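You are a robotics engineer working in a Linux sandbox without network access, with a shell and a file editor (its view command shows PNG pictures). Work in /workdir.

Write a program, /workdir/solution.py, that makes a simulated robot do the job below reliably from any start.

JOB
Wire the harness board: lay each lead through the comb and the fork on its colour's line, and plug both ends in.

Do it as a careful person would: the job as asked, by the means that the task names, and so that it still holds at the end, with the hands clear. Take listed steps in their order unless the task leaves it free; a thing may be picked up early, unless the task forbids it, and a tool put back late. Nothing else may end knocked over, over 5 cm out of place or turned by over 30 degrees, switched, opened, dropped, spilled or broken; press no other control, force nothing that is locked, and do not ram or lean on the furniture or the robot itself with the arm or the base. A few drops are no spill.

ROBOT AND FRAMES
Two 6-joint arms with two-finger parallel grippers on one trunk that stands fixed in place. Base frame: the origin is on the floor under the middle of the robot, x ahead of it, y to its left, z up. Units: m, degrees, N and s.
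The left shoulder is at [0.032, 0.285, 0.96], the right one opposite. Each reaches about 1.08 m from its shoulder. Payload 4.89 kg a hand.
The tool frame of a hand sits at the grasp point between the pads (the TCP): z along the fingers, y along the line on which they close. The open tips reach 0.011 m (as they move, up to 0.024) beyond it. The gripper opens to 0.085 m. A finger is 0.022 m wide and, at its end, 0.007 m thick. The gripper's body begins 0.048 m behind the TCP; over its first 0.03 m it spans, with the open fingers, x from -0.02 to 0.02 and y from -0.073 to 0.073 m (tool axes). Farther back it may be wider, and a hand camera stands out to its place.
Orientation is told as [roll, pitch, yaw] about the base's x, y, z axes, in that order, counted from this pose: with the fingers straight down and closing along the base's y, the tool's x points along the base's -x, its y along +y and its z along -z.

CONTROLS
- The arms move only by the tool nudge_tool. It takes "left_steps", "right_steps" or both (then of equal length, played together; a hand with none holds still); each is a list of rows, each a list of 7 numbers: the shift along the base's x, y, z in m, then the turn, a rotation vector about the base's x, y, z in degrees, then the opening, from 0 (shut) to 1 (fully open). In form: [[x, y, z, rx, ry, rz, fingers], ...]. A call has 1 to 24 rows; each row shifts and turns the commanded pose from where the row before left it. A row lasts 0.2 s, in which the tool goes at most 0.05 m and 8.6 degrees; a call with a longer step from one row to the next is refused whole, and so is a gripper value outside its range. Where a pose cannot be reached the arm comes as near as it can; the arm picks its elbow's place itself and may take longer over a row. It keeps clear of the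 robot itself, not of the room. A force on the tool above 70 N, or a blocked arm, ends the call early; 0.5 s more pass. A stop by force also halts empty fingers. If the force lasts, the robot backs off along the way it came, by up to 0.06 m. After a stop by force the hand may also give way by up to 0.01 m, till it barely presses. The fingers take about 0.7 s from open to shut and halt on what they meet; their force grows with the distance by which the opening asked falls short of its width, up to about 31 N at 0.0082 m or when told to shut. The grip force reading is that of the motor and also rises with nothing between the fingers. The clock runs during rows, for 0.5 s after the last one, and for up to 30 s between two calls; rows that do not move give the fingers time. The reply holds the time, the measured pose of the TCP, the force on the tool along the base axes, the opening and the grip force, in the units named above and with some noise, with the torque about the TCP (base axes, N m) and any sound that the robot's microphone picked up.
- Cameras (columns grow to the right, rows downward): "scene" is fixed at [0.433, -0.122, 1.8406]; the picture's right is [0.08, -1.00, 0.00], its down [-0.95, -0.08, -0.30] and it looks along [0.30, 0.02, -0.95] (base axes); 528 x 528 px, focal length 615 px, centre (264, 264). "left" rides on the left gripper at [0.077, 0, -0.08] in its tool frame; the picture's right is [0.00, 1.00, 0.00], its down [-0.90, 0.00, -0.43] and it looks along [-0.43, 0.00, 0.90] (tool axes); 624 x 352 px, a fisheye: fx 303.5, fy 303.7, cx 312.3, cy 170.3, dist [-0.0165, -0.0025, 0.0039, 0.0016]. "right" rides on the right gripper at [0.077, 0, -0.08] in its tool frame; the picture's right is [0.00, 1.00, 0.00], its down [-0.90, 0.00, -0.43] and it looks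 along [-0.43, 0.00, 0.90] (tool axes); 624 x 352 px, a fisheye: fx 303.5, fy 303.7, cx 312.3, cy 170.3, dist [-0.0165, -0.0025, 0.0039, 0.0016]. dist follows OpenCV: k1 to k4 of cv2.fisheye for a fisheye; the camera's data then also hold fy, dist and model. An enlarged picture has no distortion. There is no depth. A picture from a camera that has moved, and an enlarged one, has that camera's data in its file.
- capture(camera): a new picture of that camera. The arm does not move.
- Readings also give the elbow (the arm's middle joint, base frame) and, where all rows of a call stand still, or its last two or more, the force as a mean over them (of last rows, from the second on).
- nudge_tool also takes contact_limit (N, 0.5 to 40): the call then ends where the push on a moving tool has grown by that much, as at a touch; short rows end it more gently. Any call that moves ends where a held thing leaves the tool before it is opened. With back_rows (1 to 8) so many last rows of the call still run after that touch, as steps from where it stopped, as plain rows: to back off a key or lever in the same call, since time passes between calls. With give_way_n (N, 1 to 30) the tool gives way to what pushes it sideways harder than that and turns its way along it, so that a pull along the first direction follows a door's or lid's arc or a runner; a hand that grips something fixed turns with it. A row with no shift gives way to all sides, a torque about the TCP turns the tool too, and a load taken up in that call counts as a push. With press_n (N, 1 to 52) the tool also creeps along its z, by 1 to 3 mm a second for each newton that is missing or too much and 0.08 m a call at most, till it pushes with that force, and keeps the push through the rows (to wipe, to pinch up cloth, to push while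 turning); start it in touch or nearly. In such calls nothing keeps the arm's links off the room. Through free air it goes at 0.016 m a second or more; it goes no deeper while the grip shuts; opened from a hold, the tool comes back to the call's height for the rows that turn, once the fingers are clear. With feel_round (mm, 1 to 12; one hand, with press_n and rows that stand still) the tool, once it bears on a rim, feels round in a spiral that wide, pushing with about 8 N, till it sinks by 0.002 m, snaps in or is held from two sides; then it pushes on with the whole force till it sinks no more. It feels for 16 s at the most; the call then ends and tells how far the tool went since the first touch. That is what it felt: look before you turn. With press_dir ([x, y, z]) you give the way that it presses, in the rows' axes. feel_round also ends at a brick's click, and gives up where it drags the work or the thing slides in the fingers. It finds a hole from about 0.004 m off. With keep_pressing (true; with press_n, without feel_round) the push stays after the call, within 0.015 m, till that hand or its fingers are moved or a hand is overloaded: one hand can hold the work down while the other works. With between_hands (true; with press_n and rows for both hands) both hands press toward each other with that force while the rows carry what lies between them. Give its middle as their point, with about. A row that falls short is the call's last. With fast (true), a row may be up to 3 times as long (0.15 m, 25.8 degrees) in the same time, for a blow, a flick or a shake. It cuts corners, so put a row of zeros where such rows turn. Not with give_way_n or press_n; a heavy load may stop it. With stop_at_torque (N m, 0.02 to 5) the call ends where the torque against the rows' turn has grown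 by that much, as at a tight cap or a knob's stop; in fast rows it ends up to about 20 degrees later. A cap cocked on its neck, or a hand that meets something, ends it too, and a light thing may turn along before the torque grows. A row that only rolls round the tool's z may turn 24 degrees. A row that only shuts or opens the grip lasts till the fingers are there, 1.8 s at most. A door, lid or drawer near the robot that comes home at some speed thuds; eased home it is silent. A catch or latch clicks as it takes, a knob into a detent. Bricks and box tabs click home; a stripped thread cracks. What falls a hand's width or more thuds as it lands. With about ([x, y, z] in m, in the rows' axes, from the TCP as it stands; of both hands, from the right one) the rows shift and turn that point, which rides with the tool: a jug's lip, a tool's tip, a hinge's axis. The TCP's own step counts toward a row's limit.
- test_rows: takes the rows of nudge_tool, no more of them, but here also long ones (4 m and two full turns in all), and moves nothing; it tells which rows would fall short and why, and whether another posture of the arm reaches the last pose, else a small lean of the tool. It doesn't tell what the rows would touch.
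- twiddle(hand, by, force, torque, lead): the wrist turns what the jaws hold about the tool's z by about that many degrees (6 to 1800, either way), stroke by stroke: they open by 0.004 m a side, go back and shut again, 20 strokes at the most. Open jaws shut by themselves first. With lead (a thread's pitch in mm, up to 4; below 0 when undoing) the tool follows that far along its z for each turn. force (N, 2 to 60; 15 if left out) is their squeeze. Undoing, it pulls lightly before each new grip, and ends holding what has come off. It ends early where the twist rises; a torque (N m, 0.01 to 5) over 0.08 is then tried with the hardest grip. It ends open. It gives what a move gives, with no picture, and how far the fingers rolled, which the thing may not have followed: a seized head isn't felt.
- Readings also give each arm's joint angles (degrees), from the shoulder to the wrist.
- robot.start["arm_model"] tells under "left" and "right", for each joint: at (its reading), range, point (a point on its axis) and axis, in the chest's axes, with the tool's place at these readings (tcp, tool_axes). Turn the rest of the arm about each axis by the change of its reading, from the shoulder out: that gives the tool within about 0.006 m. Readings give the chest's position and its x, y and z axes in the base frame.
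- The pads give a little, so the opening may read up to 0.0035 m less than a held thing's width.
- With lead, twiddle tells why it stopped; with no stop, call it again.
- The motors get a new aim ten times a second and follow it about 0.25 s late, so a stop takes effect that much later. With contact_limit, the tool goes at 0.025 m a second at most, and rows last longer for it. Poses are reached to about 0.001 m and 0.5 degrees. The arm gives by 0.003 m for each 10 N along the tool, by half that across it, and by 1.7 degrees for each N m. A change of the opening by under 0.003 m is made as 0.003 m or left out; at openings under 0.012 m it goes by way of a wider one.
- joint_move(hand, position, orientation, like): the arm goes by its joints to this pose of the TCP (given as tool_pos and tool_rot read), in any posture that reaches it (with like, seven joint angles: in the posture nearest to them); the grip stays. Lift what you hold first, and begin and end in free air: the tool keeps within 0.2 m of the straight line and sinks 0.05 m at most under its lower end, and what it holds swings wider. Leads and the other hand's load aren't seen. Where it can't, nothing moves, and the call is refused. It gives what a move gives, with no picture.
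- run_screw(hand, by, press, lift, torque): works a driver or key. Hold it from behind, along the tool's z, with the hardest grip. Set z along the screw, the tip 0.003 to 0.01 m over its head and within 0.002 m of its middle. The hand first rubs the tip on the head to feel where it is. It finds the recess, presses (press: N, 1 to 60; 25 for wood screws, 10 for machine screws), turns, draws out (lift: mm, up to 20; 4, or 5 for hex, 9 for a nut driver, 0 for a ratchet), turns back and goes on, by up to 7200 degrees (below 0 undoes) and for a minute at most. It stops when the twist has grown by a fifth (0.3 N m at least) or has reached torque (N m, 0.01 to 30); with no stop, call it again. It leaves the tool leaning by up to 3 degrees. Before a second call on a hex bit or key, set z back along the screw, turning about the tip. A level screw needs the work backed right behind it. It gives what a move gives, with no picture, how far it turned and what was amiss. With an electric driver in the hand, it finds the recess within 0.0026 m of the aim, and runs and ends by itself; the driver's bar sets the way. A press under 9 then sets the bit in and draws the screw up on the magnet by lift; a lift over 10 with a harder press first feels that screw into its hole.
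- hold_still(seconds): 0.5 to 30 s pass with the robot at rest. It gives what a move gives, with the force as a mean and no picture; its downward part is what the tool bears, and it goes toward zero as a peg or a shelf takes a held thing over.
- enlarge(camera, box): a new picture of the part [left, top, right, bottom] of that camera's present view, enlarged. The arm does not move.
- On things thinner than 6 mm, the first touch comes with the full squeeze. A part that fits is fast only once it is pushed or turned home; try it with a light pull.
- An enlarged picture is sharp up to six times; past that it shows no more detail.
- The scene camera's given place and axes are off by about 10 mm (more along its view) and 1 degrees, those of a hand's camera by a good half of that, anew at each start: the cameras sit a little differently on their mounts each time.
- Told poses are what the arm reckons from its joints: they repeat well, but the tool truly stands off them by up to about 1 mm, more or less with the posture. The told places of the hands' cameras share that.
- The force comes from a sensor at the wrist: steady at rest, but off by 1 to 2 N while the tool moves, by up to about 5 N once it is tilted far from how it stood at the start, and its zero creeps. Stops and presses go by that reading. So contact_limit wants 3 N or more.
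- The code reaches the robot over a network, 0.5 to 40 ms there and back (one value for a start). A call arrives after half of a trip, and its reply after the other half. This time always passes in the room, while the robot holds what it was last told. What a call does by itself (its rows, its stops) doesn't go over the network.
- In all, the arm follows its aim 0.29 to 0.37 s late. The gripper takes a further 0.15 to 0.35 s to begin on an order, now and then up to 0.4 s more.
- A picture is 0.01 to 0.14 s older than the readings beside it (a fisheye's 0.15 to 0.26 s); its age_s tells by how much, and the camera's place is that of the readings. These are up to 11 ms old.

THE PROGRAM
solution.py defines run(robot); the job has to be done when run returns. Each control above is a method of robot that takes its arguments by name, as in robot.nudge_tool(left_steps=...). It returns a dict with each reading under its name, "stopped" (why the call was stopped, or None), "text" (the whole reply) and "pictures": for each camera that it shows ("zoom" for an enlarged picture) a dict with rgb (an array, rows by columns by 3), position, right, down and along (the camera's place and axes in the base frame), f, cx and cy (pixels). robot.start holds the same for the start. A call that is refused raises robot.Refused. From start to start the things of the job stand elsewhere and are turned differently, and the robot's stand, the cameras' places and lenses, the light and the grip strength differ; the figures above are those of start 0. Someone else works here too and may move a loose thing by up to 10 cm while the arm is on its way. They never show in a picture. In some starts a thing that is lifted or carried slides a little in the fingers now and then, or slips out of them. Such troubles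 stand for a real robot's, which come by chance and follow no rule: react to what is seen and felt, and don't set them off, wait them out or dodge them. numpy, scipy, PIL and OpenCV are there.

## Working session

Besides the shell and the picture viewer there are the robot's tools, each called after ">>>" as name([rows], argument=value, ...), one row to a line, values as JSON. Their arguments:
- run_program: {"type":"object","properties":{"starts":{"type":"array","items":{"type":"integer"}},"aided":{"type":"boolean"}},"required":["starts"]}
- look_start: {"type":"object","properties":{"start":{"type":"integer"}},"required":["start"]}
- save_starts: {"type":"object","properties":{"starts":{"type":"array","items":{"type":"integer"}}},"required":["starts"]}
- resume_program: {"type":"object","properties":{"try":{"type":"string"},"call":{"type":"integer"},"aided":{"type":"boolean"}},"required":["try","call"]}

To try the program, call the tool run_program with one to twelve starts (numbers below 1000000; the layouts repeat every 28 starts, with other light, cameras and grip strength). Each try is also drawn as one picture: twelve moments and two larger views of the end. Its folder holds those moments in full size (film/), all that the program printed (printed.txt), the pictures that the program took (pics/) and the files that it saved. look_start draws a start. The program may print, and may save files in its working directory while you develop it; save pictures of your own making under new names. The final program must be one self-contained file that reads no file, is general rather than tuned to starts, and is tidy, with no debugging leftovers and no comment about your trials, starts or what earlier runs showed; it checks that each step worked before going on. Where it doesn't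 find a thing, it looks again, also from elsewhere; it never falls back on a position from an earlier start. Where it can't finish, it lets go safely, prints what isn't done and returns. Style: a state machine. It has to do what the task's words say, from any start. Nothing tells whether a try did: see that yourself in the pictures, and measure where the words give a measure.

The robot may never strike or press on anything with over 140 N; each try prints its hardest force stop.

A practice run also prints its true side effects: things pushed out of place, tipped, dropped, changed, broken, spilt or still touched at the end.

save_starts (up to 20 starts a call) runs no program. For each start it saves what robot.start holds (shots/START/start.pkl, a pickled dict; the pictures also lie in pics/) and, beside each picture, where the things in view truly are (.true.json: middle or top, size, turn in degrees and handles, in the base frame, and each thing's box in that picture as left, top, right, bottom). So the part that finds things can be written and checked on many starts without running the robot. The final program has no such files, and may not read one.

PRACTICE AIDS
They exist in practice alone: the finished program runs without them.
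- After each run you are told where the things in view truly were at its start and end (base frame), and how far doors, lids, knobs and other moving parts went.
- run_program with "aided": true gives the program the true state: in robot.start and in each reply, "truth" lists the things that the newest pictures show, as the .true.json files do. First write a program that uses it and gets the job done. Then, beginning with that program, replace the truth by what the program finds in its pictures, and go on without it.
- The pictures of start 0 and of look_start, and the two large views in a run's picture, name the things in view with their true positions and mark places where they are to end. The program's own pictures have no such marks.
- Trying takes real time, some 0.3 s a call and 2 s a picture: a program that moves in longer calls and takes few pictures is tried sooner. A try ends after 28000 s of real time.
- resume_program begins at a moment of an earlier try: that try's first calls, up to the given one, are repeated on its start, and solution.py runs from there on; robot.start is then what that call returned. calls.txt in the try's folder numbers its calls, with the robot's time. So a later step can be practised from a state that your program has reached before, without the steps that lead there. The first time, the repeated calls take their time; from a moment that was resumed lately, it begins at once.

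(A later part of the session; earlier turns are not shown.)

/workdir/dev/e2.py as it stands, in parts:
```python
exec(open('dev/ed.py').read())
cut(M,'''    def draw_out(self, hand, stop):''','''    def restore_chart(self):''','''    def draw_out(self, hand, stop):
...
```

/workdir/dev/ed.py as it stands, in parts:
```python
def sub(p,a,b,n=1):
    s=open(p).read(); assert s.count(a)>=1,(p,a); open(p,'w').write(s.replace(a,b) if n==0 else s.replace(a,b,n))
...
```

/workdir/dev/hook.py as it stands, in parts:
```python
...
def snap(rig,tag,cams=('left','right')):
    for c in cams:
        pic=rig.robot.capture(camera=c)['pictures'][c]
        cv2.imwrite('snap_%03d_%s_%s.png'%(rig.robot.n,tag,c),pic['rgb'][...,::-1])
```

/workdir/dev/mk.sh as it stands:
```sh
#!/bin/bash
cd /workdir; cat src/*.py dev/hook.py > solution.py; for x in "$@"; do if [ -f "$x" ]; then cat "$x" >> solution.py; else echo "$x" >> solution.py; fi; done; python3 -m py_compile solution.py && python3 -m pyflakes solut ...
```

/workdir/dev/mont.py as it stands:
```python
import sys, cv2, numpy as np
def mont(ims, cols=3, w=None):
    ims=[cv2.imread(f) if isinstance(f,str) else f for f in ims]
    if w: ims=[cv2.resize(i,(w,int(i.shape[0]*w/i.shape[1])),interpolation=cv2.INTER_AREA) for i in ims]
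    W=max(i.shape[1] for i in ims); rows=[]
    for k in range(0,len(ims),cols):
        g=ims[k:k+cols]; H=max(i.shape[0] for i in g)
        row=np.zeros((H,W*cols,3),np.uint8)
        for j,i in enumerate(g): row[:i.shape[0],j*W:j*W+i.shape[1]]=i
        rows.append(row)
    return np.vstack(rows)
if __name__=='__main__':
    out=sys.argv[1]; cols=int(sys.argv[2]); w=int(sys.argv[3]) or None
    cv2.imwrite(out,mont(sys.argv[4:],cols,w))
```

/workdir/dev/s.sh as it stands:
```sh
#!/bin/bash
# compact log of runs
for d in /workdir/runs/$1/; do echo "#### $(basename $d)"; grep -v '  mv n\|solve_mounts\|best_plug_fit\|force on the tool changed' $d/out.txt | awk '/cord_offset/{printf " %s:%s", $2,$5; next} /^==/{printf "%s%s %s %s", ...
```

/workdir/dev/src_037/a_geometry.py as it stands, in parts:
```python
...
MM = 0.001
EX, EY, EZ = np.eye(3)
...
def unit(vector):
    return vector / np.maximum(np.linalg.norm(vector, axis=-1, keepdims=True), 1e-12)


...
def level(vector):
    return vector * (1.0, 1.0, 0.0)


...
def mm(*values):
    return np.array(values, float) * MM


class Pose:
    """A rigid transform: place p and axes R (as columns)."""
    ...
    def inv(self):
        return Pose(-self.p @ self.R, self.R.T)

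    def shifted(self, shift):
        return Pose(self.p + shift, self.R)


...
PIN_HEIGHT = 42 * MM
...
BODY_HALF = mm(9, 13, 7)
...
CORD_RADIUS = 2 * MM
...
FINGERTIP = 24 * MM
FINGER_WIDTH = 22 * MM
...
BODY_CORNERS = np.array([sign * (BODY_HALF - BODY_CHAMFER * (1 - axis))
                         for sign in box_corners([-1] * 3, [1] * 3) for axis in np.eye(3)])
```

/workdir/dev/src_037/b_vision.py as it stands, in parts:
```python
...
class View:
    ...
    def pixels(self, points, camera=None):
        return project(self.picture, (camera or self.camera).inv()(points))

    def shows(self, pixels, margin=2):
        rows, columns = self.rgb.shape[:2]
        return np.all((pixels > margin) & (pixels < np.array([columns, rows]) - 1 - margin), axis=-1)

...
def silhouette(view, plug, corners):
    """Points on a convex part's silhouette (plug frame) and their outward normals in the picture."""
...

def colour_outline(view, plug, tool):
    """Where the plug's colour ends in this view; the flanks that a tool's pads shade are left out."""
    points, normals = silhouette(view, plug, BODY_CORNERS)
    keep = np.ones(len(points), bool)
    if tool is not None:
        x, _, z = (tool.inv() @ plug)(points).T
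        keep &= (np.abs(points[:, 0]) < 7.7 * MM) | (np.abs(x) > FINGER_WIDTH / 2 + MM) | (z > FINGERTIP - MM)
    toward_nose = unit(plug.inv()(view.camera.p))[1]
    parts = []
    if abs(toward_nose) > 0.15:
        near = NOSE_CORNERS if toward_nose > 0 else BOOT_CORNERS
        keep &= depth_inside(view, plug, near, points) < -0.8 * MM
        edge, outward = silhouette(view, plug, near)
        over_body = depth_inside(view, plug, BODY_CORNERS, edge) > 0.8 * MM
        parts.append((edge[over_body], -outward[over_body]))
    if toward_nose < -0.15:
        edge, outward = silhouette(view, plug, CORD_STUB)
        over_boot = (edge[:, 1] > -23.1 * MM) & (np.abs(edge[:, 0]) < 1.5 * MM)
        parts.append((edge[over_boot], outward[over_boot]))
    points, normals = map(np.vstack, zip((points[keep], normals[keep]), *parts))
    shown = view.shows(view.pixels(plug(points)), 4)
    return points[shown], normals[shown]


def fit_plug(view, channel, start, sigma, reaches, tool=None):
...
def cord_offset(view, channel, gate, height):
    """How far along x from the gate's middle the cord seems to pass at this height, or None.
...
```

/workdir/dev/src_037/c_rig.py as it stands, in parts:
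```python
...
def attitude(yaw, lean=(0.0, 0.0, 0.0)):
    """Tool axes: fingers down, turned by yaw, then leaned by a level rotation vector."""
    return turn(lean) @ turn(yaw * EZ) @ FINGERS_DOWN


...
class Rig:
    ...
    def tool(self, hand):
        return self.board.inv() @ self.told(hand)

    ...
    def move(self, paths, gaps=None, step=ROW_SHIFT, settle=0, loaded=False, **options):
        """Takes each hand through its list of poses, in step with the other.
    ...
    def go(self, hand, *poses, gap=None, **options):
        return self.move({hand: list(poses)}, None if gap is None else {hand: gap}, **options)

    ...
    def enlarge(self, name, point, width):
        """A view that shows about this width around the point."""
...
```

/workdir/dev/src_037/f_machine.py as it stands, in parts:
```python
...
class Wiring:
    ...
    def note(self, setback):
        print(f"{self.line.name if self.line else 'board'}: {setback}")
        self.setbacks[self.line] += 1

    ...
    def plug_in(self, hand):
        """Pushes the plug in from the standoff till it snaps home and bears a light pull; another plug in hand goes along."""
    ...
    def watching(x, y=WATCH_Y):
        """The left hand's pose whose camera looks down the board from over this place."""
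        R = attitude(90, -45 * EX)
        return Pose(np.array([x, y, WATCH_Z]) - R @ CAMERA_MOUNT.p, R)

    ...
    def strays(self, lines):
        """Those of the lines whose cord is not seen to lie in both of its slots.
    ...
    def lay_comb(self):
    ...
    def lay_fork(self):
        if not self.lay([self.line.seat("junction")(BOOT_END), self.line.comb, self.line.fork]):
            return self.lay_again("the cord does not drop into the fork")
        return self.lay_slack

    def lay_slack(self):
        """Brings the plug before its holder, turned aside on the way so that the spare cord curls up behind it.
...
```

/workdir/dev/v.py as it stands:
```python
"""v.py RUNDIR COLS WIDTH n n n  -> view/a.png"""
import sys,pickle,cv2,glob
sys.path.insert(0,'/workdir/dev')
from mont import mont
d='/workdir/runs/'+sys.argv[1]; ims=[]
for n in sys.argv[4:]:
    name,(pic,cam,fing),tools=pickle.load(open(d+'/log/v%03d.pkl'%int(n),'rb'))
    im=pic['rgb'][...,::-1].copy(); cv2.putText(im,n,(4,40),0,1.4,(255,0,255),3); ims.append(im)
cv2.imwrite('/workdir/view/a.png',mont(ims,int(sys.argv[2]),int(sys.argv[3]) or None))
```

```bash
cd /workdir && cat dev/ed.py && python3 - <<'EOF'
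exec(open('dev/ed.py').read())
sub(V,'''def colour_outline(view, plug, tool):
    """Where the plug's colour ends in this view; the flanks that a tool's pads shade are left out."""
    points, normals = silhouette(view, plug, BODY_CORNERS)
    keep = np.ones(len(points), bool)
    if tool is not None:
        x, _, z = (tool.inv() @ plug)(points).T
        keep &= (np.abs(points[:, 0]) < 7.7 * MM) | (np.abs(x) > FINGER_WIDTH / 2 + MM) | (z > FINGERTIP - MM)
''','''def behind_pads(points, eye):
    """Which of these points on a gripped plug the pads hide from the eye, or nearly do (tool frame)."""
    sights = points[:, None] + unit(eye - points)[:, None] * mm(*range(0, 44, 2))[:, None]
    x, y, z = np.moveaxis(sights, -1, 0)
    return np.any((np.abs(x) < FINGER_WIDTH / 2 + MM) & (np.abs(y) > BODY_HALF[0] - 2 * MM) & (z < FINGERTIP), axis=1)


def colour_outline(view, plug, tool):
    """Where the plug's colour ends in this view, which may be that of a tool that grips it."""
    points, normals = silhouette(view, plug, BODY_CORNERS)
    keep = np.ones(len(points), bool)
''')
sub(V,'''    shown = view.shows(view.pixels(plug(points)), 4)
''','''    shown = view.shows(view.pixels(plug(points)), 4)
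    if tool is not None:
        shown &= ~behind_pads(tool.inv()(plug(points)), tool.inv()(view.camera.p))
''')
EOF
python3 dev/t22.py 039_start107 3 33 62 66 98; grep -c "" runs/037_start87/out.txt; bash dev/s.sh 037_start87 | tail -42 | cut -c1-520
```

```text
def sub(p,a,b,n=1):
    s=open(p).read(); assert s.count(a)>=1,(p,a); open(p,'w').write(s.replace(a,b) if n==0 else s.replace(a,b,n))
def cut(p,a,b,new):
    s=open(p).read(); i=s.index(a); j=s.index(b,i); open(p,'w').write(s[:i]+new+s[j:])
G='src/a_geometry.py'; V='src/b_vision.py'; R='src/c_rig.py'; B='src/d_bench.py'; H='src/e_handling.py'; M='src/f_machine.py'; D='dev/hook.py'
33 [ -0.6   4.6 -18.3   0.2  -0.2   0.3] 1.0 cam in tool [ 78.2  -9.1 -79.9 -19.9 -19.6  88.4]
62 [ -0.9   4.7 -18.2   0.3  -0.2   0.2] 1.0 cam in tool [ 78.2  -8.8 -80.1 -19.9 -19.7  88.5]
66 [ -0.5   4.8 -18.2   0.3  -0.1   0.1] 1.0 cam in tool [ 78.1  -9.3 -80.1 -20.  -19.6  88.4]
98 [ -1.    4.5 -18.5  -1.2  -0.4   0.3] 0.97 cam in tool [ 78.1  -8.8 -80.  -19.9 -19.6  88.5]
1257
n76 t98 survey | n86 t101 look yellow | n89 t106 relocate | n97 t122 look yellow
n100 t129 survey | n110 t133 look yellow | n113 t138 grasp | n117 t146 carry | n121 t154 plug_junction | n128 t163 lay_comb n131:-0.9 n133:-0.8 | n133 t169 lay_fork n135:-4.4 n137:-1.2 | n137 t173 lay_slack n141:3.0 n143:3.2 n141:3.1 n143:3.1 n141:-3.3 n143:-2.2 n141:2.2 n143:1.4 | n143 t183 plug_holder
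n151 t194 survey | n161 t198 look red | n163 t203 unsnag
n170 t216 survey | n193 t243 look red | n197 t251 unsnag | n197 t251 slide_chart
n202 t269 survey | n212 t273 look red | n214 t278 unsnag | n214 t278 draw_out
n265 t357 survey | n275 t361 slide_chart
n280 t384 survey | n290 t388 slide_chart
n294 t406 survey | n304 t410 look red | n307 t415 relocate | n314 t429 look red | n317 t433 grasp | n321 t440 carry | n325 t448 plug_junction | n332 t457 lay_comb n335:15.4 n337:2.2 n339:0.8 | n339 t464 lay_fork n341:-7.9 n343:3.3 n345:-4.2 | n345 t470 lay_slack n349:-11.1 n351:-3.1 n349:-5.2 n351:-4.7 n349:-2.2 n351:-2.3 n349:-2.4 n351:-2.5 n349:-11.1 n353:-7.7 n351:-3.1 n353:-7.7 n349:-11.1 n355:-16.3 n351:-3.1 n355:-16.3 n351:-4.6 n355:-6.4 n353:-7.7 n355:-16.3 n353:-5.3 n355:-6.6 n349:-11.1 n357:0.2 n349:-5.3 n
!! red: the cord has come out of a slot
 | n357 t486 lay_comb n361:11.3 n363:0.8 n365:0.1 | n365 t494 lay_fork n367:39.0 n369:11.1 n371:-2.4 n373:7.1 n375:0.0 n377:5.3 | n377 t504 lay_slack n381:11.0 n383:13.2 n381:12.2 n383:12.6 n381:2.0 n383:0.4 n381:0.8 n383:-0.6 n381:11.0 n385:12.2 n383:13.2 n385:12.2 n381:11.0 n387:10.3 n383:13.2 n387:10.3 n383:12.7 n387:12.3 n385:12.2 n387:10.3 n385:12.6 n387:12.2 n381:11.0 n389:15.6 n381:13.1 n389:14.6 n383:13.2 n389:15.6 n385:12.2 n389:15.6 n385:14.2 n389:None n387:10.3 n389:15.6 n387:13.0 n389:15.0
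!! red: the cord has come out of a slot
 | n389 t520 lay_comb n393:11.7 n395:0.7 n397:-0.7 | n397 t529 lay_fork n399:40.6 n401:12.7 n403:-5.4 n405:10.2 n407:-1.4 n409:5.0 n411:3.6 | n411 t541 lay_slack n415:11.1 n417:13.5 n415:12.5 n417:13.3 n415:2.5 n417:1.7 n415:1.8 n417:1.7 n415:11.1 n419:12.3 n417:13.5 n419:12.3 n415:11.1 n421:9.9 n417:13.5 n421:9.9 n417:13.3 n421:12.3 n419:12.3 n421:9.9 n419:12.9 n421:12.3 n415:11.1 n423:14.6 n415:12.5 n423:13.1 n417:13.5 n423:14.6 n419:12.3 n423:14.6 n419:12.8 n423:13.1 n421:9.9 n423:14.6 n421:12.3 n423:13.1
!! red: the cord has come out of a slot
 | n423 t556 recover
n427 t562 survey | n437 t565 look red | n439 t571 grasp | n443 t578 lay_comb n448:10.9 n450:0.5 n452:0.1 | n452 t591 lay_fork n454:36.8 n456:11.8 n458:-3.2 n460:7.3 n462:-0.4 n464:5.4 | n464 t601 lay_slack n468:5.7 n470:15.0 n468:11.8 n470:13.5 n468:-2.5 n470:-0.6 n468:2.6 n470:1.0 n468:5.7 n472:10.6 n470:15.0 n472:10.6 n468:5.7 n474:0.3 n470:15.0 n474:0.3 n470:13.5 n474:10.9 n472:10.6 n474:0.3 n472:13.0 n474:11.2 n468:5.7 n476:20.5 n468:12.0 n476:14.7 n470:15.0 n476:20.5 n472:10.6 n476:20.5 n472:12.8 n476:14.7 n47
!! red: the cord has come out of a slot
 | n476 t616 lay_comb n480:10.4 n482:1.8 n484:-0.3 | n484 t625 lay_fork n486:0.8 n488:4.0 | n488 t630 lay_slack n492:-5.5 n494:7.2 n492:3.3 n494:5.6 n492:-0.6 n494:-4.8 n492:-10.7 n494:-5.4 n492:-5.5 n496:0.9 n494:7.2 n496:0.9 n492:-5.5 n498:-11.9 n494:7.2 n498:-11.9 n494:5.6 n498:2.4 n496:0.9 n498:-11.9 n496:3.9 n498:2.8 n492:-5.5 n500:13.9 n492:3.8 n500:6.5 n494:7.2 n500:13.9 n496:0.9 n500:13.9 n496:3.8 n500:6.5 n498:-11.9 n500:13.9 n498:2.7 n500:6.5
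!! red: the cord has come out of a slot
 | n500 t645 lay_comb n504:11.6 n506:-1.7 n508:1.3 | n508 t654 lay_fork n510:-0.4 n512:2.7 | n512 t658 lay_slack n516:-10.9 n518:-1.9 n516:-3.7 n518:-2.8 n516:-2.4 n518:-0.1 n516:0.4 n518:3.8 n516:-10.9 n520:-6.2 n518:-1.9 n520:-6.2 n516:-10.9 n522:-14.6 n518:-1.9 n522:-14.6 n518:-2.8 n522:-4.2 n520:-6.2 n522:-14.6 n520:-1.5 n522:-4.2 n516:-10.9 n524:1.5 n516:-4.1 n524:-2.2 n518:-1.9 n524:1.5 n520:-6.2 n524:1.5 n520:-1.6 n524:-1.9 n522:-14.6 n524:1.5 n522:-4.7 n524:-2.1
!! red: the cord has come out of a slot
 | n524 t673 recover
n528 t679 survey | n538 t683 look red | n540 t688 grasp | n544 t695 lay_comb n549:10.2 n551:0.9 n553:-0.6 | n553 t708 lay_fork n555:-0.8 n557:2.8 | n557 t713 lay_slack n561:-5.3 n563:7.1 n561:3.5 n563:5.5 n561:-11.4 n563:-2.5 n561:None n563:29.1 n561:-5.3 n565:1.6 n563:7.1 n565:1.6 n561:-11.4 n565:-9.6 n563:-2.5 n565:-9.6 n561:-5.3 n567:-12.4 n563:7.1 n567:-12.4 n563:5.5 n567:2.3 n565:1.6 n567:-12.4 n565:4.3 n567:3.5 n561:-11.4 n567:-15.6 n563:-2.5 n567:-15.6 n563:28.3 n567:None n565:-9.6 n567:-15.6 n565:21.8 n567:
!! red: the cord has come out of a slot
 | n569 t728 lay_comb n573:11.5 n575:-0.2 n577:-0.7 | n577 t737 lay_fork n579:-0.6 n581:2.5 | n581 t741 lay_slack n585:-5.4 n587:7.4 n585:3.9 n587:6.0 n585:-0.6 n587:-4.4 n585:-10.4 n587:-4.8 n585:-5.4 n589:1.2 n587:7.4 n589:1.2 n585:-5.4 n591:-12.1 n587:7.4 n591:-12.1 n587:6.0 n591:2.8 n589:1.2 n591:-12.1 n589:4.1 n591:3.0 n585:-5.4 n593:13.9 n585:3.8 n593:6.3 n587:7.4 n593:13.9 n589:1.2 n593:13.9 n589:3.8 n593:6.5 n591:-12.1 n593:13.9 n591:2.6 n593:6.3
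!! red: the cord has come out of a slot
 | n593 t757 lay_comb n597:11.1 n599:0.3 n601:-1.0 | n601 t766 lay_fork n603:-0.8 n605:3.8 | n605 t770 lay_slack n609:-10.0 n611:-1.5 n609:-3.4 n611:-2.5 n609:-1.9 n611:0.0 n609:2.7 n611:-2.8 n609:-10.0 n613:-5.6 n611:-1.5 n613:-5.6 n609:-10.0 n615:-14.8 n611:-1.5 n615:-14.8 n611:-2.5 n615:-4.0 n613:-5.6 n615:-14.8 n613:-1.2 n615:-3.6 n609:-10.0 n617:1.7 n609:-3.9 n617:-1.1 n611:-1.5 n617:1.7 n613:-5.6 n617:1.7 n613:-1.6 n617:-0.8 n615:-14.8 n617:1.7 n615:-4.7 n617:-1.3
!! red: the cord has come out of a slot
 | n617 t785 recover
n621 t791 survey | n631 t794 look red | n633 t800 grasp | n637 t807 lay_comb n642:9.4 n644:1.7 n646:-0.5 | n646 t820 lay_fork n648:-0.2 n650:3.3 | n650 t824 lay_slack n654:-5.4 n656:11.7 n654:6.2 n656:8.9 n654:-12.5 n656:-5.3 n654:27.4 n656:24.9 n654:-5.4 n658:2.6 n656:11.7 n658:2.6 n654:-12.5 n658:-9.8 n656:-5.3 n658:-9.8 n654:-5.4 n660:-9.8 n656:11.7 n660:-9.8 n656:9.2 n660:5.9 n658:2.6 n660:-9.8 n658:7.6 n660:4.1 n654:-12.5 n660:-15.4 n656:-5.3 n660:-15.4 n656:21.7 n660:25.6 n658:-9.8 n660:-15.4 n658:19.3 n660:4
!! red: the cord has come out of a slot
 | n662 t840 lay_comb n666:10.5 n668:0.8 n670:-0.7 | n670 t849 lay_fork n672:-0.9 n674:3.7 | n674 t854 lay_slack n678:-5.5 n680:7.2 n678:3.6 n680:5.6 n678:-0.4 n680:-4.7 n678:-10.3 n680:-5.1 n678:-5.5 n682:0.9 n680:7.2 n682:0.9 n678:-5.5 n684:-12.3 n680:7.2 n684:-12.3 n680:5.7 n684:2.6 n682:0.9 n684:-12.3 n682:4.1 n684:3.1 n678:-5.5 n686:13.5 n678:3.7 n686:6.3 n680:7.2 n686:13.5 n682:0.9 n686:13.5 n682:3.7 n686:6.3 n684:-12.3 n686:13.5 n684:2.5 n686:6.2
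!! red: the cord has come out of a slot
 | n686 t870 lay_comb n690:9.9 n692:1.2 n694:-0.8 | n694 t878 lay_fork n696:-1.2 n698:3.7 n700:2.8 | n700 t884 lay_slack n704:-9.3 n706:-0.5 n704:-2.7 n706:-2.1 n704:-1.9 n706:0.2 n704:0.6 n706:-2.8 n704:-9.3 n708:-3.0 n706:-0.5 n708:-3.0 n704:-9.3 n710:-13.4 n706:-0.5 n710:-13.4 n706:-2.0 n710:-3.2 n708:-3.0 n710:-13.4 n708:-0.5 n710:-1.1 n704:-9.3 n712:4.0 n704:-2.7 n712:-1.1 n706:-0.5 n712:4.0 n708:-3.0 n712:4.0 n708:-1.3 n712:-0.1 n710:-13.4 n712:4.0 n710:-3.0 n712:-1.0
!! red: the cord has come out of a slot
 | n712 t899 recover
n716 t905 survey | n726 t909 look blue | n729 t914 relocate | n736 t928 look blue | n739 t932 relocate | n746 t946 look blue
n748 t949 survey | n758 t953 look blue | n761 t959 grasp | n765 t966 carry | n769 t975 plug_junction | n776 t984 lay_comb n779:5.8 n781:0.2 n783:1.0 | n783 t991 lay_fork n785:-4.3 n787:-0.4 n789:-0.5 | n789 t996 lay_slack n793:-4.2 n795:-3.8 n793:-4.0 n795:-4.0 n793:-9.9 n795:-7.3 n793:1.6 n795:0.7 | n795 t1007 plug_holder
n802 t1017 survey | n812 t1020 inspect n814:3.0 n816:2.4 n814:2.8 n816:2.7 n814:-4.1 n816:-5.1 n814:-4.7 n816:-5.5 n814:2.3 n816:-1.2 n814:1.9 n816:2.2 n814:-0.3 n816:-1.7 n814:1.6 n816:0.9 n814:-3.7 n816:-3.9 n814:-3.7 n816:-3.8 n814:-10.9 n816:-8.6 n814:0.8 n816:-0.4
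!! Not wired: red

end n817 t1031 cpu 59
```

```bash
cd /workdir && python3 dev/v.py 037_start87 4 400 339 345 349 351 377 381 383 488 492 494 561 563
```

```text
(no output)
```

View /workdir/view/a.png

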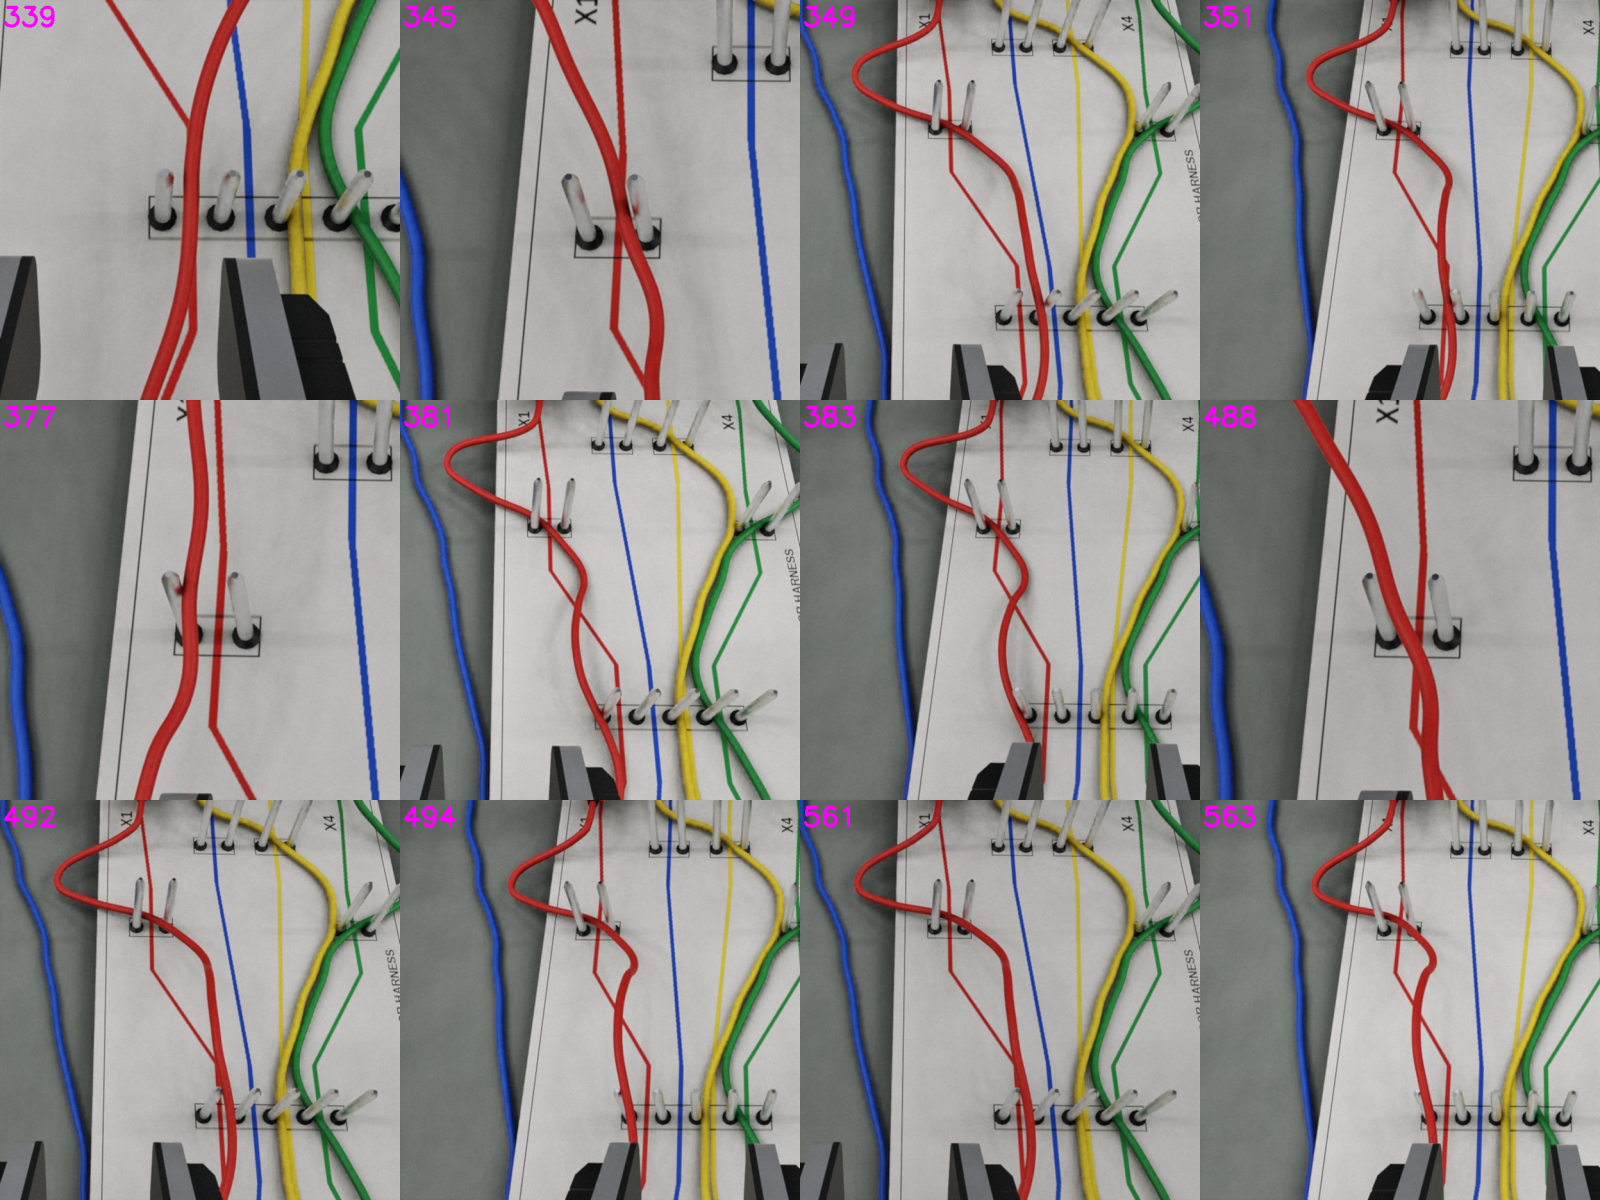

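```bash
cd /workdir && cat > dev/x19.py <<'EOF'

def heights(w,tag):
    line=w.line; mid=(line.comb+line.fork)/2; vs=[]
    for x in mid[0]+mm(45,-45):
        w.move({"left":[w.watching(x)]},settle=2); vs.append(w.rig.enlarge("left",mid,0.2))
    out=[]
    for gate in (line.comb,line.fork):
        a,b=vs; h=CORD_RADIUS; base=a.camera.p[0]-b.camera.p[0]; c=None
        for _ in range(2):
            o=[cord_offset(v,line.channel,gate,h) for v in vs]
            if None in o: break
            c=a.camera.p+base/(base-o[0]+o[1])*(gate+(o[0],0,h)-a.camera.p); h=np.clip(c[2],0,PIN_HEIGHT)
        out.append(None if c is None else ((c-gate)[[0,2]]*1e3).round(1))
    note('HEIGHTS',tag,'n%d'%w.rig.robot.n,*out)
def press(w,p,z=5*MM):
    t=Pose(level(p)+(z+FINGERTIP)*EZ,attitude(0))
    w.move({"left":[t.shifted(0.07*EZ)]},{"left":0.0},settle=2)
    w.rig.go("left",t,step=5*MM,contact_limit=6)
    w.rig.go("left",t.shifted(0.07*EZ),step=10*MM,gap=0.0)
def MAIN(w):
    line=w.line
    heights(w,'before')
    w.plug_in("right"); heights(w,'plugged')
    w.rig.go("right",w.rig.tool("right").shifted(mm(-100,-100,100)))
    press(w,line.comb+mm(-3,-38,0)); heights(w,'pressed after')
    press(w,line.comb+mm(0,38,0)); heights(w,'pressed before')
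    snap(w.rig,'end',('scene',))
EOF
bash dev/mk.sh "RESUME=('037_start87',357,'plug_holder')" dev/x19.py
```

```text
(no output)
```

>>> resume_program(try="037_start87", call=357)

```text
start 87: the program ran to its end; ended at 538 s after 32 calls; force stops 0; side effects: none; picture: runs/040_start87/film.png
truly, at the start (base frame, m): sensor lead middle [1.022, 0.003, 0.745]; lead plug middle [1.082, 0.236, 0.747], turned -10.0 degrees; lead plug middle [0.979, -0.231, 0.747], turned -176.0 degrees; sensor lead middle [1.013, -0.065, 0.743]; lead plug middle [1.008, 0.214, 0.747], turned -7.0 degrees; lead plug middle [1.016, -0.342, 0.747], turned 162.0 degrees; sensor lead middle [0.963, -0.082, 0.743]; lead plug middle [0.953, 0.2, 0.747], turned 2.0 degrees; lead plug middle [0.973, -0.364, 0.747], turned -178.0 degrees; sensor lead middle [0.719, -0.122, 0.743]; lead plug middle [0.724, 0.123, 0.747], turned -1.0 degrees; lead plug middle [0.713, -0.366, 0.747], turned 179.0 degrees
truly, at the end (base frame, m): sensor lead middle [0.913, -0.023, 0.759]; lead plug middle [0.888, 0.192, 0.772], turned -1.0 degrees; lead plug middle [0.896, -0.227, 0.771], turned 179.0 degrees; sensor lead middle [0.964, -0.09, 0.743]; lead plug middle [0.933, 0.187, 0.747], turned -5.0 degrees; lead plug middle [1.025, -0.365, 0.747], turned -171.0 degrees; sensor lead middle [0.814, -0.07, 0.758]; lead plug middle [0.808, 0.192, 0.772], turned 0.0 degrees; lead plug middle [0.805, -0.302, 0.772], turned 180.0 degrees; sensor lead middle [0.77, -0.031, 0.758]; lead plug middle [0.768, 0.192, 0.772], turned 0.0 degrees; lead plug middle [0.76, -0.227, 0.772], turned 180.0 degrees; wiring chart middle [1.141, -0.034, 0.873], turned -88.0 degrees
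```

```bash
cd /workdir && grep -E "HEIGHTS|n3.. stopped|!!" runs/040_start87/out.txt; ls runs/040_start87/log | grep v | tr '\n' ' '; python3 dev/v.py 040_start87 4 400 $(ls runs/040_start87/log | grep v | sed 's/v//;s/.pkl//' | tail -6) 
```

```text
HEIGHTS before n361 [-5.1 28.2] [-3.3  1.1]
     n364 stopped in row 14 (right hand): the force on the tool changed by as much as was asked; the | snap
HEIGHTS plugged n373 None [1.8 0.3]
HEIGHTS pressed after n381 None [ 2.1 10.5]
HEIGHTS pressed before n388 None [1.  3.7]
v359.pkl v361.pkl v362.pkl v371.pkl v373.pkl v379.pkl v381.pkl v386.pkl v388.pkl 
```

View /workdir/view/a.png

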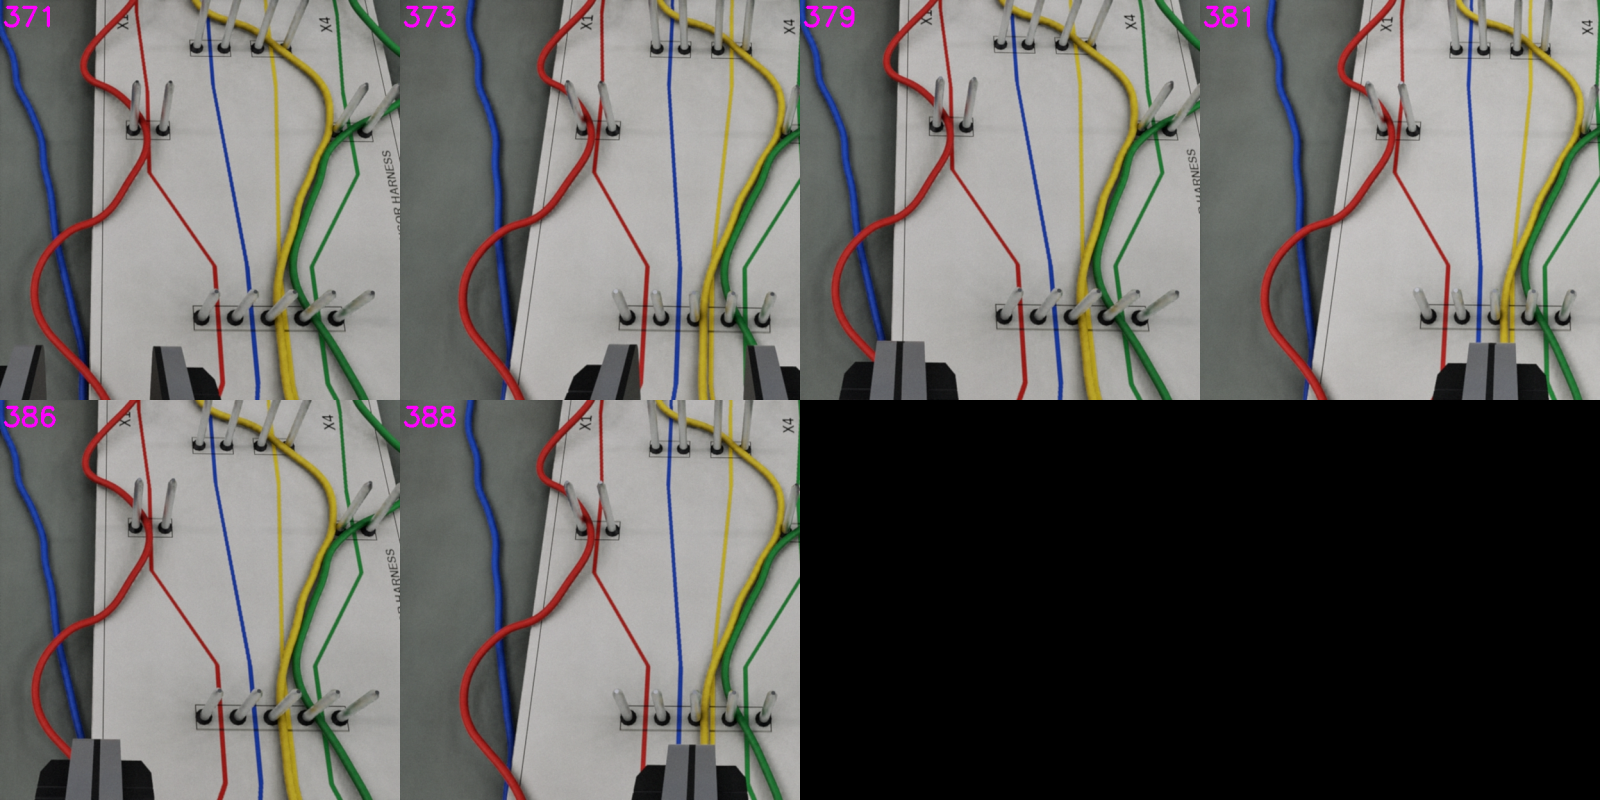

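```bash
cd /workdir && for r in 036_start3 037_start59 037_start31 036_start31; do echo "## $r"; bash dev/s.sh $r | grep -E "red" | cut -c1-420 | head -12; done
```

```text
## 036_start3
n148 t186 survey | n158 t189 look red | n160 t195 unsnag
n167 t208 survey | n177 t211 look red | n181 t220 unsnag | n181 t220 slide_chart
n186 t239 survey | n196 t244 look red | n198 t249 unsnag | n198 t249 draw_out
n251 t326 survey | n261 t330 look red | n264 t336 relocate | n271 t350 look red | n274 t354 grasp | n278 t362 carry | n282 t370 plug_junction | n289 t379 lay_comb n292:15.4 n294:1.9 n296:0.8 | n296 t386 lay_fork n298:-4.1 n300:3.9 n302:-2.8 | n302 t392 lay_slack n306:-3.4 n308:-3.4 n306:-3.4 n308:-3.4 n306:-1.7 n308:0.1 n306:3.7 n308:2.2 | n308 t402 plug_holder
!! All four leads are wired.
## 037_start59
n150 t194 survey | n160 t198 look red | n162 t204 unsnag
n169 t216 survey | n179 t220 look red | n183 t229 unsnag | n183 t229 slide_chart
n188 t248 survey | n198 t252 look red | n200 t258 unsnag | n200 t258 draw_out
n305 t428 survey | n328 t456 look red | n331 t462 relocate | n338 t475 look red | n341 t479 grasp | n345 t486 carry | n349 t494 plug_junction | n356 t504 lay_comb n359:17.1 n361:3.3 n363:1.6 | n363 t510 lay_fork n365:-4.7 n367:3.5 n369:-14.8 n372:9.2 n374:-4.9 | n374 t521 lay_slack n378:1.5 n380:2.7 n378:2.3 n380:2.8 n378:-4.4 n380:-3.7 n378:-2.4 n380:0.2 | n380 t531 plug_holder
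!! All four leads are wired.
## 037_start31
n149 t200 survey | n159 t203 look red | n161 t209 unsnag
n168 t222 survey | n191 t249 look red | n193 t255 unsnag | n193 t255 slide_chart
n198 t276 survey | n208 t281 look red | n210 t286 unsnag | n210 t286 draw_out
!! red: the cord has not come out of the chart's foot
n241 t343 survey | n251 t347 look red | n253 t353 unsnag | n253 t353 draw_out
!! red: the cord has not come out of the chart's foot
n270 t386 survey | n280 t390 look red | n282 t396 unsnag | n282 t396 draw_out
!! red: the cord has not come out of the chart's foot
n299 t431 survey | n309 t435 look red | n311 t440 unsnag | n311 t440 draw_out
!! red: the cord has not come out of the chart's foot
n336 t489 survey | n346 t494 look red | n348 t499 unsnag | n348 t499 draw_out
!! red: the cord has not come out of the chart's foot
## 036_start31
n248 t326 survey | n258 t329 look red | n260 t335 unsnag
n267 t348 survey | n277 t352 look red | n279 t358 unsnag | n279 t358 slide_chart
n284 t380 survey | n294 t384 look red | n296 t390 unsnag | n296 t390 draw_out
!! red: the cord has not come out of the chart's foot
n365 t490 survey | n375 t494 look red | n377 t500 unsnag | n377 t500 draw_out
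!! red: a plug lies where it cannot be taken
n390 t507 survey | n400 t510 look red | n402 t515 unsnag | n402 t515 draw_out
!! red: a plug lies where it cannot be taken
!! red: a cord lies where it cannot be taken
```

```bash
cd /workdir && python3 - <<'EOF'
s=open('dev/x19.py').read()
s=s[:s.index('def MAIN')]
open('dev/x19h.py','w').write(s)
open('dev/x20.py','w').write('''
def MAIN(w):
    line=w.line
    for k in range(3):
        w.lay_comb(); w.lay_fork(); heights(w,'laid')
        if not w.strays([line]): break
    t=Pose(line.comb+(7*MM+FINGERTIP)*EZ,attitude(0))
    w.move({"left":[t.shifted(0.07*EZ)]},{"left":18*MM},settle=2)
    w.rig.go("left",t,step=5*MM,contact_limit=6)
    w.curls[line]=0; w.strays=lambda l:set()
    w.lay_slack(); snap(w.rig,'slack',('scene','left'))
    w.plug_in("right")
    w.rig.go("right",w.rig.tool("right").shifted(mm(-100,-100,100)))
    snap(w.rig,'plugged',('scene','left'))
    w.rig.go("left",t.shifted(0.07*EZ),step=10*MM)
    heights(w,'released')
    w.rig.robot.hold_still(seconds=10); heights(w,'later')
''')
EOF
bash dev/mk.sh "RESUME=('037_start87',357,'plug_holder')" dev/x19h.py dev/x20.py
```

```text
(no output)
```

>>> resume_program(try="037_start87", call=357)

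```text
start 87: the program crashed; ended at 486 s after 0 calls; force stops 0; side effects: hb red lead b is still touched; picture: runs/041_start87/film.png
truly, at the start (base frame, m): sensor lead middle [1.022, 0.003, 0.745]; lead plug middle [1.082, 0.236, 0.747], turned -10.0 degrees; lead plug middle [0.979, -0.231, 0.747], turned -176.0 degrees; sensor lead middle [1.013, -0.065, 0.743]; lead plug middle [1.008, 0.214, 0.747], turned -7.0 degrees; lead plug middle [1.016, -0.342, 0.747], turned 162.0 degrees; sensor lead middle [0.963, -0.082, 0.743]; lead plug middle [0.953, 0.2, 0.747], turned 2.0 degrees; lead plug middle [0.973, -0.364, 0.747], turned -178.0 degrees; sensor lead middle [0.719, -0.122, 0.743]; lead plug middle [0.724, 0.123, 0.747], turned -1.0 degrees; lead plug middle [0.713, -0.366, 0.747], turned 179.0 degrees
truly, at the end (base frame, m): sensor lead middle [0.883, -0.024, 0.766]; lead plug middle [0.888, 0.192, 0.772], turned -1.0 degrees; lead plug middle [0.896, -0.202, 0.772], turned 180.0 degrees; sensor lead middle [0.964, -0.09, 0.743]; lead plug middle [0.933, 0.187, 0.747], turned -5.0 degrees; lead plug middle [1.025, -0.365, 0.747], turned -171.0 degrees; sensor lead middle [0.814, -0.07, 0.758]; lead plug middle [0.805, -0.302, 0.772], turned 180.0 degrees; sensor lead middle [0.77, -0.031, 0.758]; lead plug middle [0.768, 0.192, 0.772], turned 0.0 degrees; lead plug middle [0.76, -0.227, 0.772], turned 180.0 degrees; wiring chart middle [1.141, -0.034, 0.873], turned -88.0 degrees
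Traceback (most recent call last):
  File "solution.py", line 2036, in run
    MAIN(w) if MAIN else w.run()
    ~~~~^^^
  File "solution.py", line 2070, in MAIN
    w.lay_comb(); w.lay_fork(); heights(w,'laid')
    ~~~~~~~~~~^^
  File "solution.py", line 2002, in g
    _pk.dump((name,_enc({k:v for k,v in s.__dict__.items() if k!='rig'}),_enc({k:getattr(s.rig,k) for k in RIGKEYS}),s.start_file),open('log/s%03d.pkl'%n,'wb'))
    ~~~~~~~~^^^^^^^^^^^^^^^^^^^^^^^^^^^^^^^^^^^^^^^^^^^^^^^^^^^^^^^^^^^^^^^^^^^^^^^^^^^^^^^^^^^^^^^^^^^^^^^^^^^^^^^^^^^^^^^^^^^^^^^^^^^^^^^^^^^^^^^^^^^^^^^^^^^^
AttributeError: Can't get local object 'run.<locals>.<lambda>'
```

```bash
cd /workdir && python3 - <<'EOF'
exec(open('dev/ed.py').read())
sub(D,"if k!='rig'}","if k!='rig' and not callable(v)}")
EOF
bash dev/mk.sh "RESUME=('037_start87',357,'plug_holder')" "ABORT=99" "TMAX=9999" dev/x19h.py dev/x20.py
```

```text
(no output)
```

>>> resume_program(try="037_start87", call=357)

```text
start 87: the program ran to its end; ended at 615 s after 109 calls; force stops 0; side effects: none; picture: runs/042_start87/film.png
truly, at the start (base frame, m): sensor lead middle [1.022, 0.003, 0.745]; lead plug middle [1.082, 0.236, 0.747], turned -10.0 degrees; lead plug middle [0.979, -0.231, 0.747], turned -176.0 degrees; sensor lead middle [1.013, -0.065, 0.743]; lead plug middle [1.008, 0.214, 0.747], turned -7.0 degrees; lead plug middle [1.016, -0.342, 0.747], turned 162.0 degrees; sensor lead middle [0.963, -0.082, 0.743]; lead plug middle [0.953, 0.2, 0.747], turned 2.0 degrees; lead plug middle [0.973, -0.364, 0.747], turned -178.0 degrees; sensor lead middle [0.719, -0.122, 0.743]; lead plug middle [0.724, 0.123, 0.747], turned -1.0 degrees; lead plug middle [0.713, -0.366, 0.747],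 turned 179.0 degrees
truly, at the end (base frame, m): sensor lead middle [0.902, -0.031, 0.773]; lead plug middle [0.888, 0.192, 0.772], turned -1.0 degrees; lead plug middle [0.896, -0.227, 0.772], turned 179.0 degrees; sensor lead middle [0.964, -0.09, 0.743]; lead plug middle [0.933, 0.187, 0.747], turned -5.0 degrees; lead plug middle [1.025, -0.365, 0.747], turned -171.0 degrees; sensor lead middle [0.814, -0.07, 0.758]; lead plug middle [0.808, 0.192, 0.772], turned 0.0 degrees; lead plug middle [0.805, -0.302, 0.772], turned 180.0 degrees; sensor lead middle [0.77, -0.031, 0.758]; lead plug middle [0.768, 0.192, 0.772], turned 0.0 degrees; lead plug middle [0.76, -0.227, 0.772], turned 180.0 degrees; wiring chart middle [1.141, -0.034, 0.873], turned -88.0 degrees
```

```bash
cd /workdir && grep -E "HEIGHTS|stopped|!!|cord_offset" runs/042_start87/out.txt | awk '/cord_offset/{printf " %s:%s:%s",$2,$4,$5; next}{print "\n"$0}' | cut -c1-300; ls runs/042_start87/log | grep v | tr '\n' ' '; python3 dev/v.py 042_start87 4 400 373 377 379 381 $(ls runs/042_start87/log | grep v | sed 's/v//;s/.pkl//' | tail -4); ls runs/042_start87
```

```text
 n361:y75:12.4 n363:y75:0.3 n365:y75:-0.8 n367:y-45:0.6 n369:y-45:4.5 n371:y75:-6.0 n373:y75:7.9 n371:y75:4.2 n373:y75:5.9 n371:y-45:-14.9 n373:y-45:1.1 n371:y-45:2.3 n373:y-45:4.1
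HEIGHTS laid n373 [ 5.2 40.8] [ 2.8 45.4]
 n375:y75:-5.7 n377:y75:8.3 n375:y75:4.4 n377:y75:6.1 n375:y-45:-14.5 n377:y-45:1.9 n375:y-45:2.9 n377:y-45:4.7 n375:y75:-5.7 n379:y75:1.2 n377:y75:8.3 n379:y75:1.2 n375:y-45:-14.5 n379:y-45:-6.3 n377:y-45:1.9 n379:y-45:-6.3 n375:y75:-5.7 n381:y75:-12.5 n377:y75:8.3 n381:y75:-12.5 n377:y75:6.1 n381:
HEIGHTS laid n398 [ 5.1 39.8] [ 2.2 42.5]
 n400:y75:-5.3 n402:y75:8.1 n400:y75:4.3 n402:y75:6.1 n400:y-45:-14.6 n402:y-45:0.8 n400:y-45:2.3 n402:y-45:3.3 n400:y75:-5.3 n404:y75:1.3 n402:y75:8.1 n404:y75:1.3 n400:y-45:-14.6 n404:y-45:-6.8 n402:y-45:0.8 n404:y-45:-6.8 n400:y75:-5.3 n406:y75:-12.7 n402:y75:8.1 n406:y75:-12.7 n402:y75:5.9 n406:
HEIGHTS laid n429 [38.4 21.4] [ 0.6 30.4]
 n431:y75:34.5 n433:y75:41.0 n431:y75:37.7 n433:y75:38.1 n431:y-45:-3.0 n433:y-45:6.5 n431:y-45:0.2 n433:y-45:1.5 n431:y75:34.5 n435:y75:38.1 n433:y75:41.0 n435:y75:38.1 n431:y-45:-3.0 n435:y-45:1.4 n433:y-45:6.5 n435:y-45:1.4 n431:y75:34.5 n437:y75:31.2 n433:y75:41.0 n437:y75:31.2 n433:y75:38.1 n43
     n448 stopped in row 14 (right hand): the force on the tool changed by as much as was asked; the | snap
 n459:y75:40.5 n461:y75:55.2 n459:y75:48.7 n461:y75:50.8 n459:y-45:-0.6 n461:y-45:-1.4 n459:y-45:-1.2 n461:y-45:2.1
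HEIGHTS released n461 [48.9 44.1] [-0.3  9.4]
 n464:y75:41.3 n466:y75:55.0 n464:y75:49.0 n466:y75:51.0 n464:y-45:0.4 n466:y-45:-1.8 n464:y-45:-0.3 n466:y-45:1.7
HEIGHTS later n466 [49.3 40.8] [0.3 5.6]
v358.pkl v361.pkl v363.pkl v365.pkl v367.pkl v369.pkl v371.pkl v373.pkl v375.pkl v377.pkl v379.pkl v381.pkl v383.pkl v384.pkl v386.pkl v388.pkl v390.pkl v392.pkl v394.pkl v396.pkl v398.pkl v400.pkl v402.pkl v404.pkl v406.pkl v408.pkl v409.pkl v411.pkl v413.pkl v415.pkl v417.pkl v419.pkl v421.pkl v423.pkl v425.pkl v427.pkl v429.pkl v431.pkl v433.pkl v435.pkl v437.pkl v439.pkl v446.pkl v459.pkl v461.pkl v464.pkl v466.pkl calls.txt
film
film.png
log
out.txt
pics
printed.txt
snap_444_slack_scene.png
snap_445_slack_left.png
snap_455_plugged_scene.png
snap_456_plugged_left.png
solution.py
```

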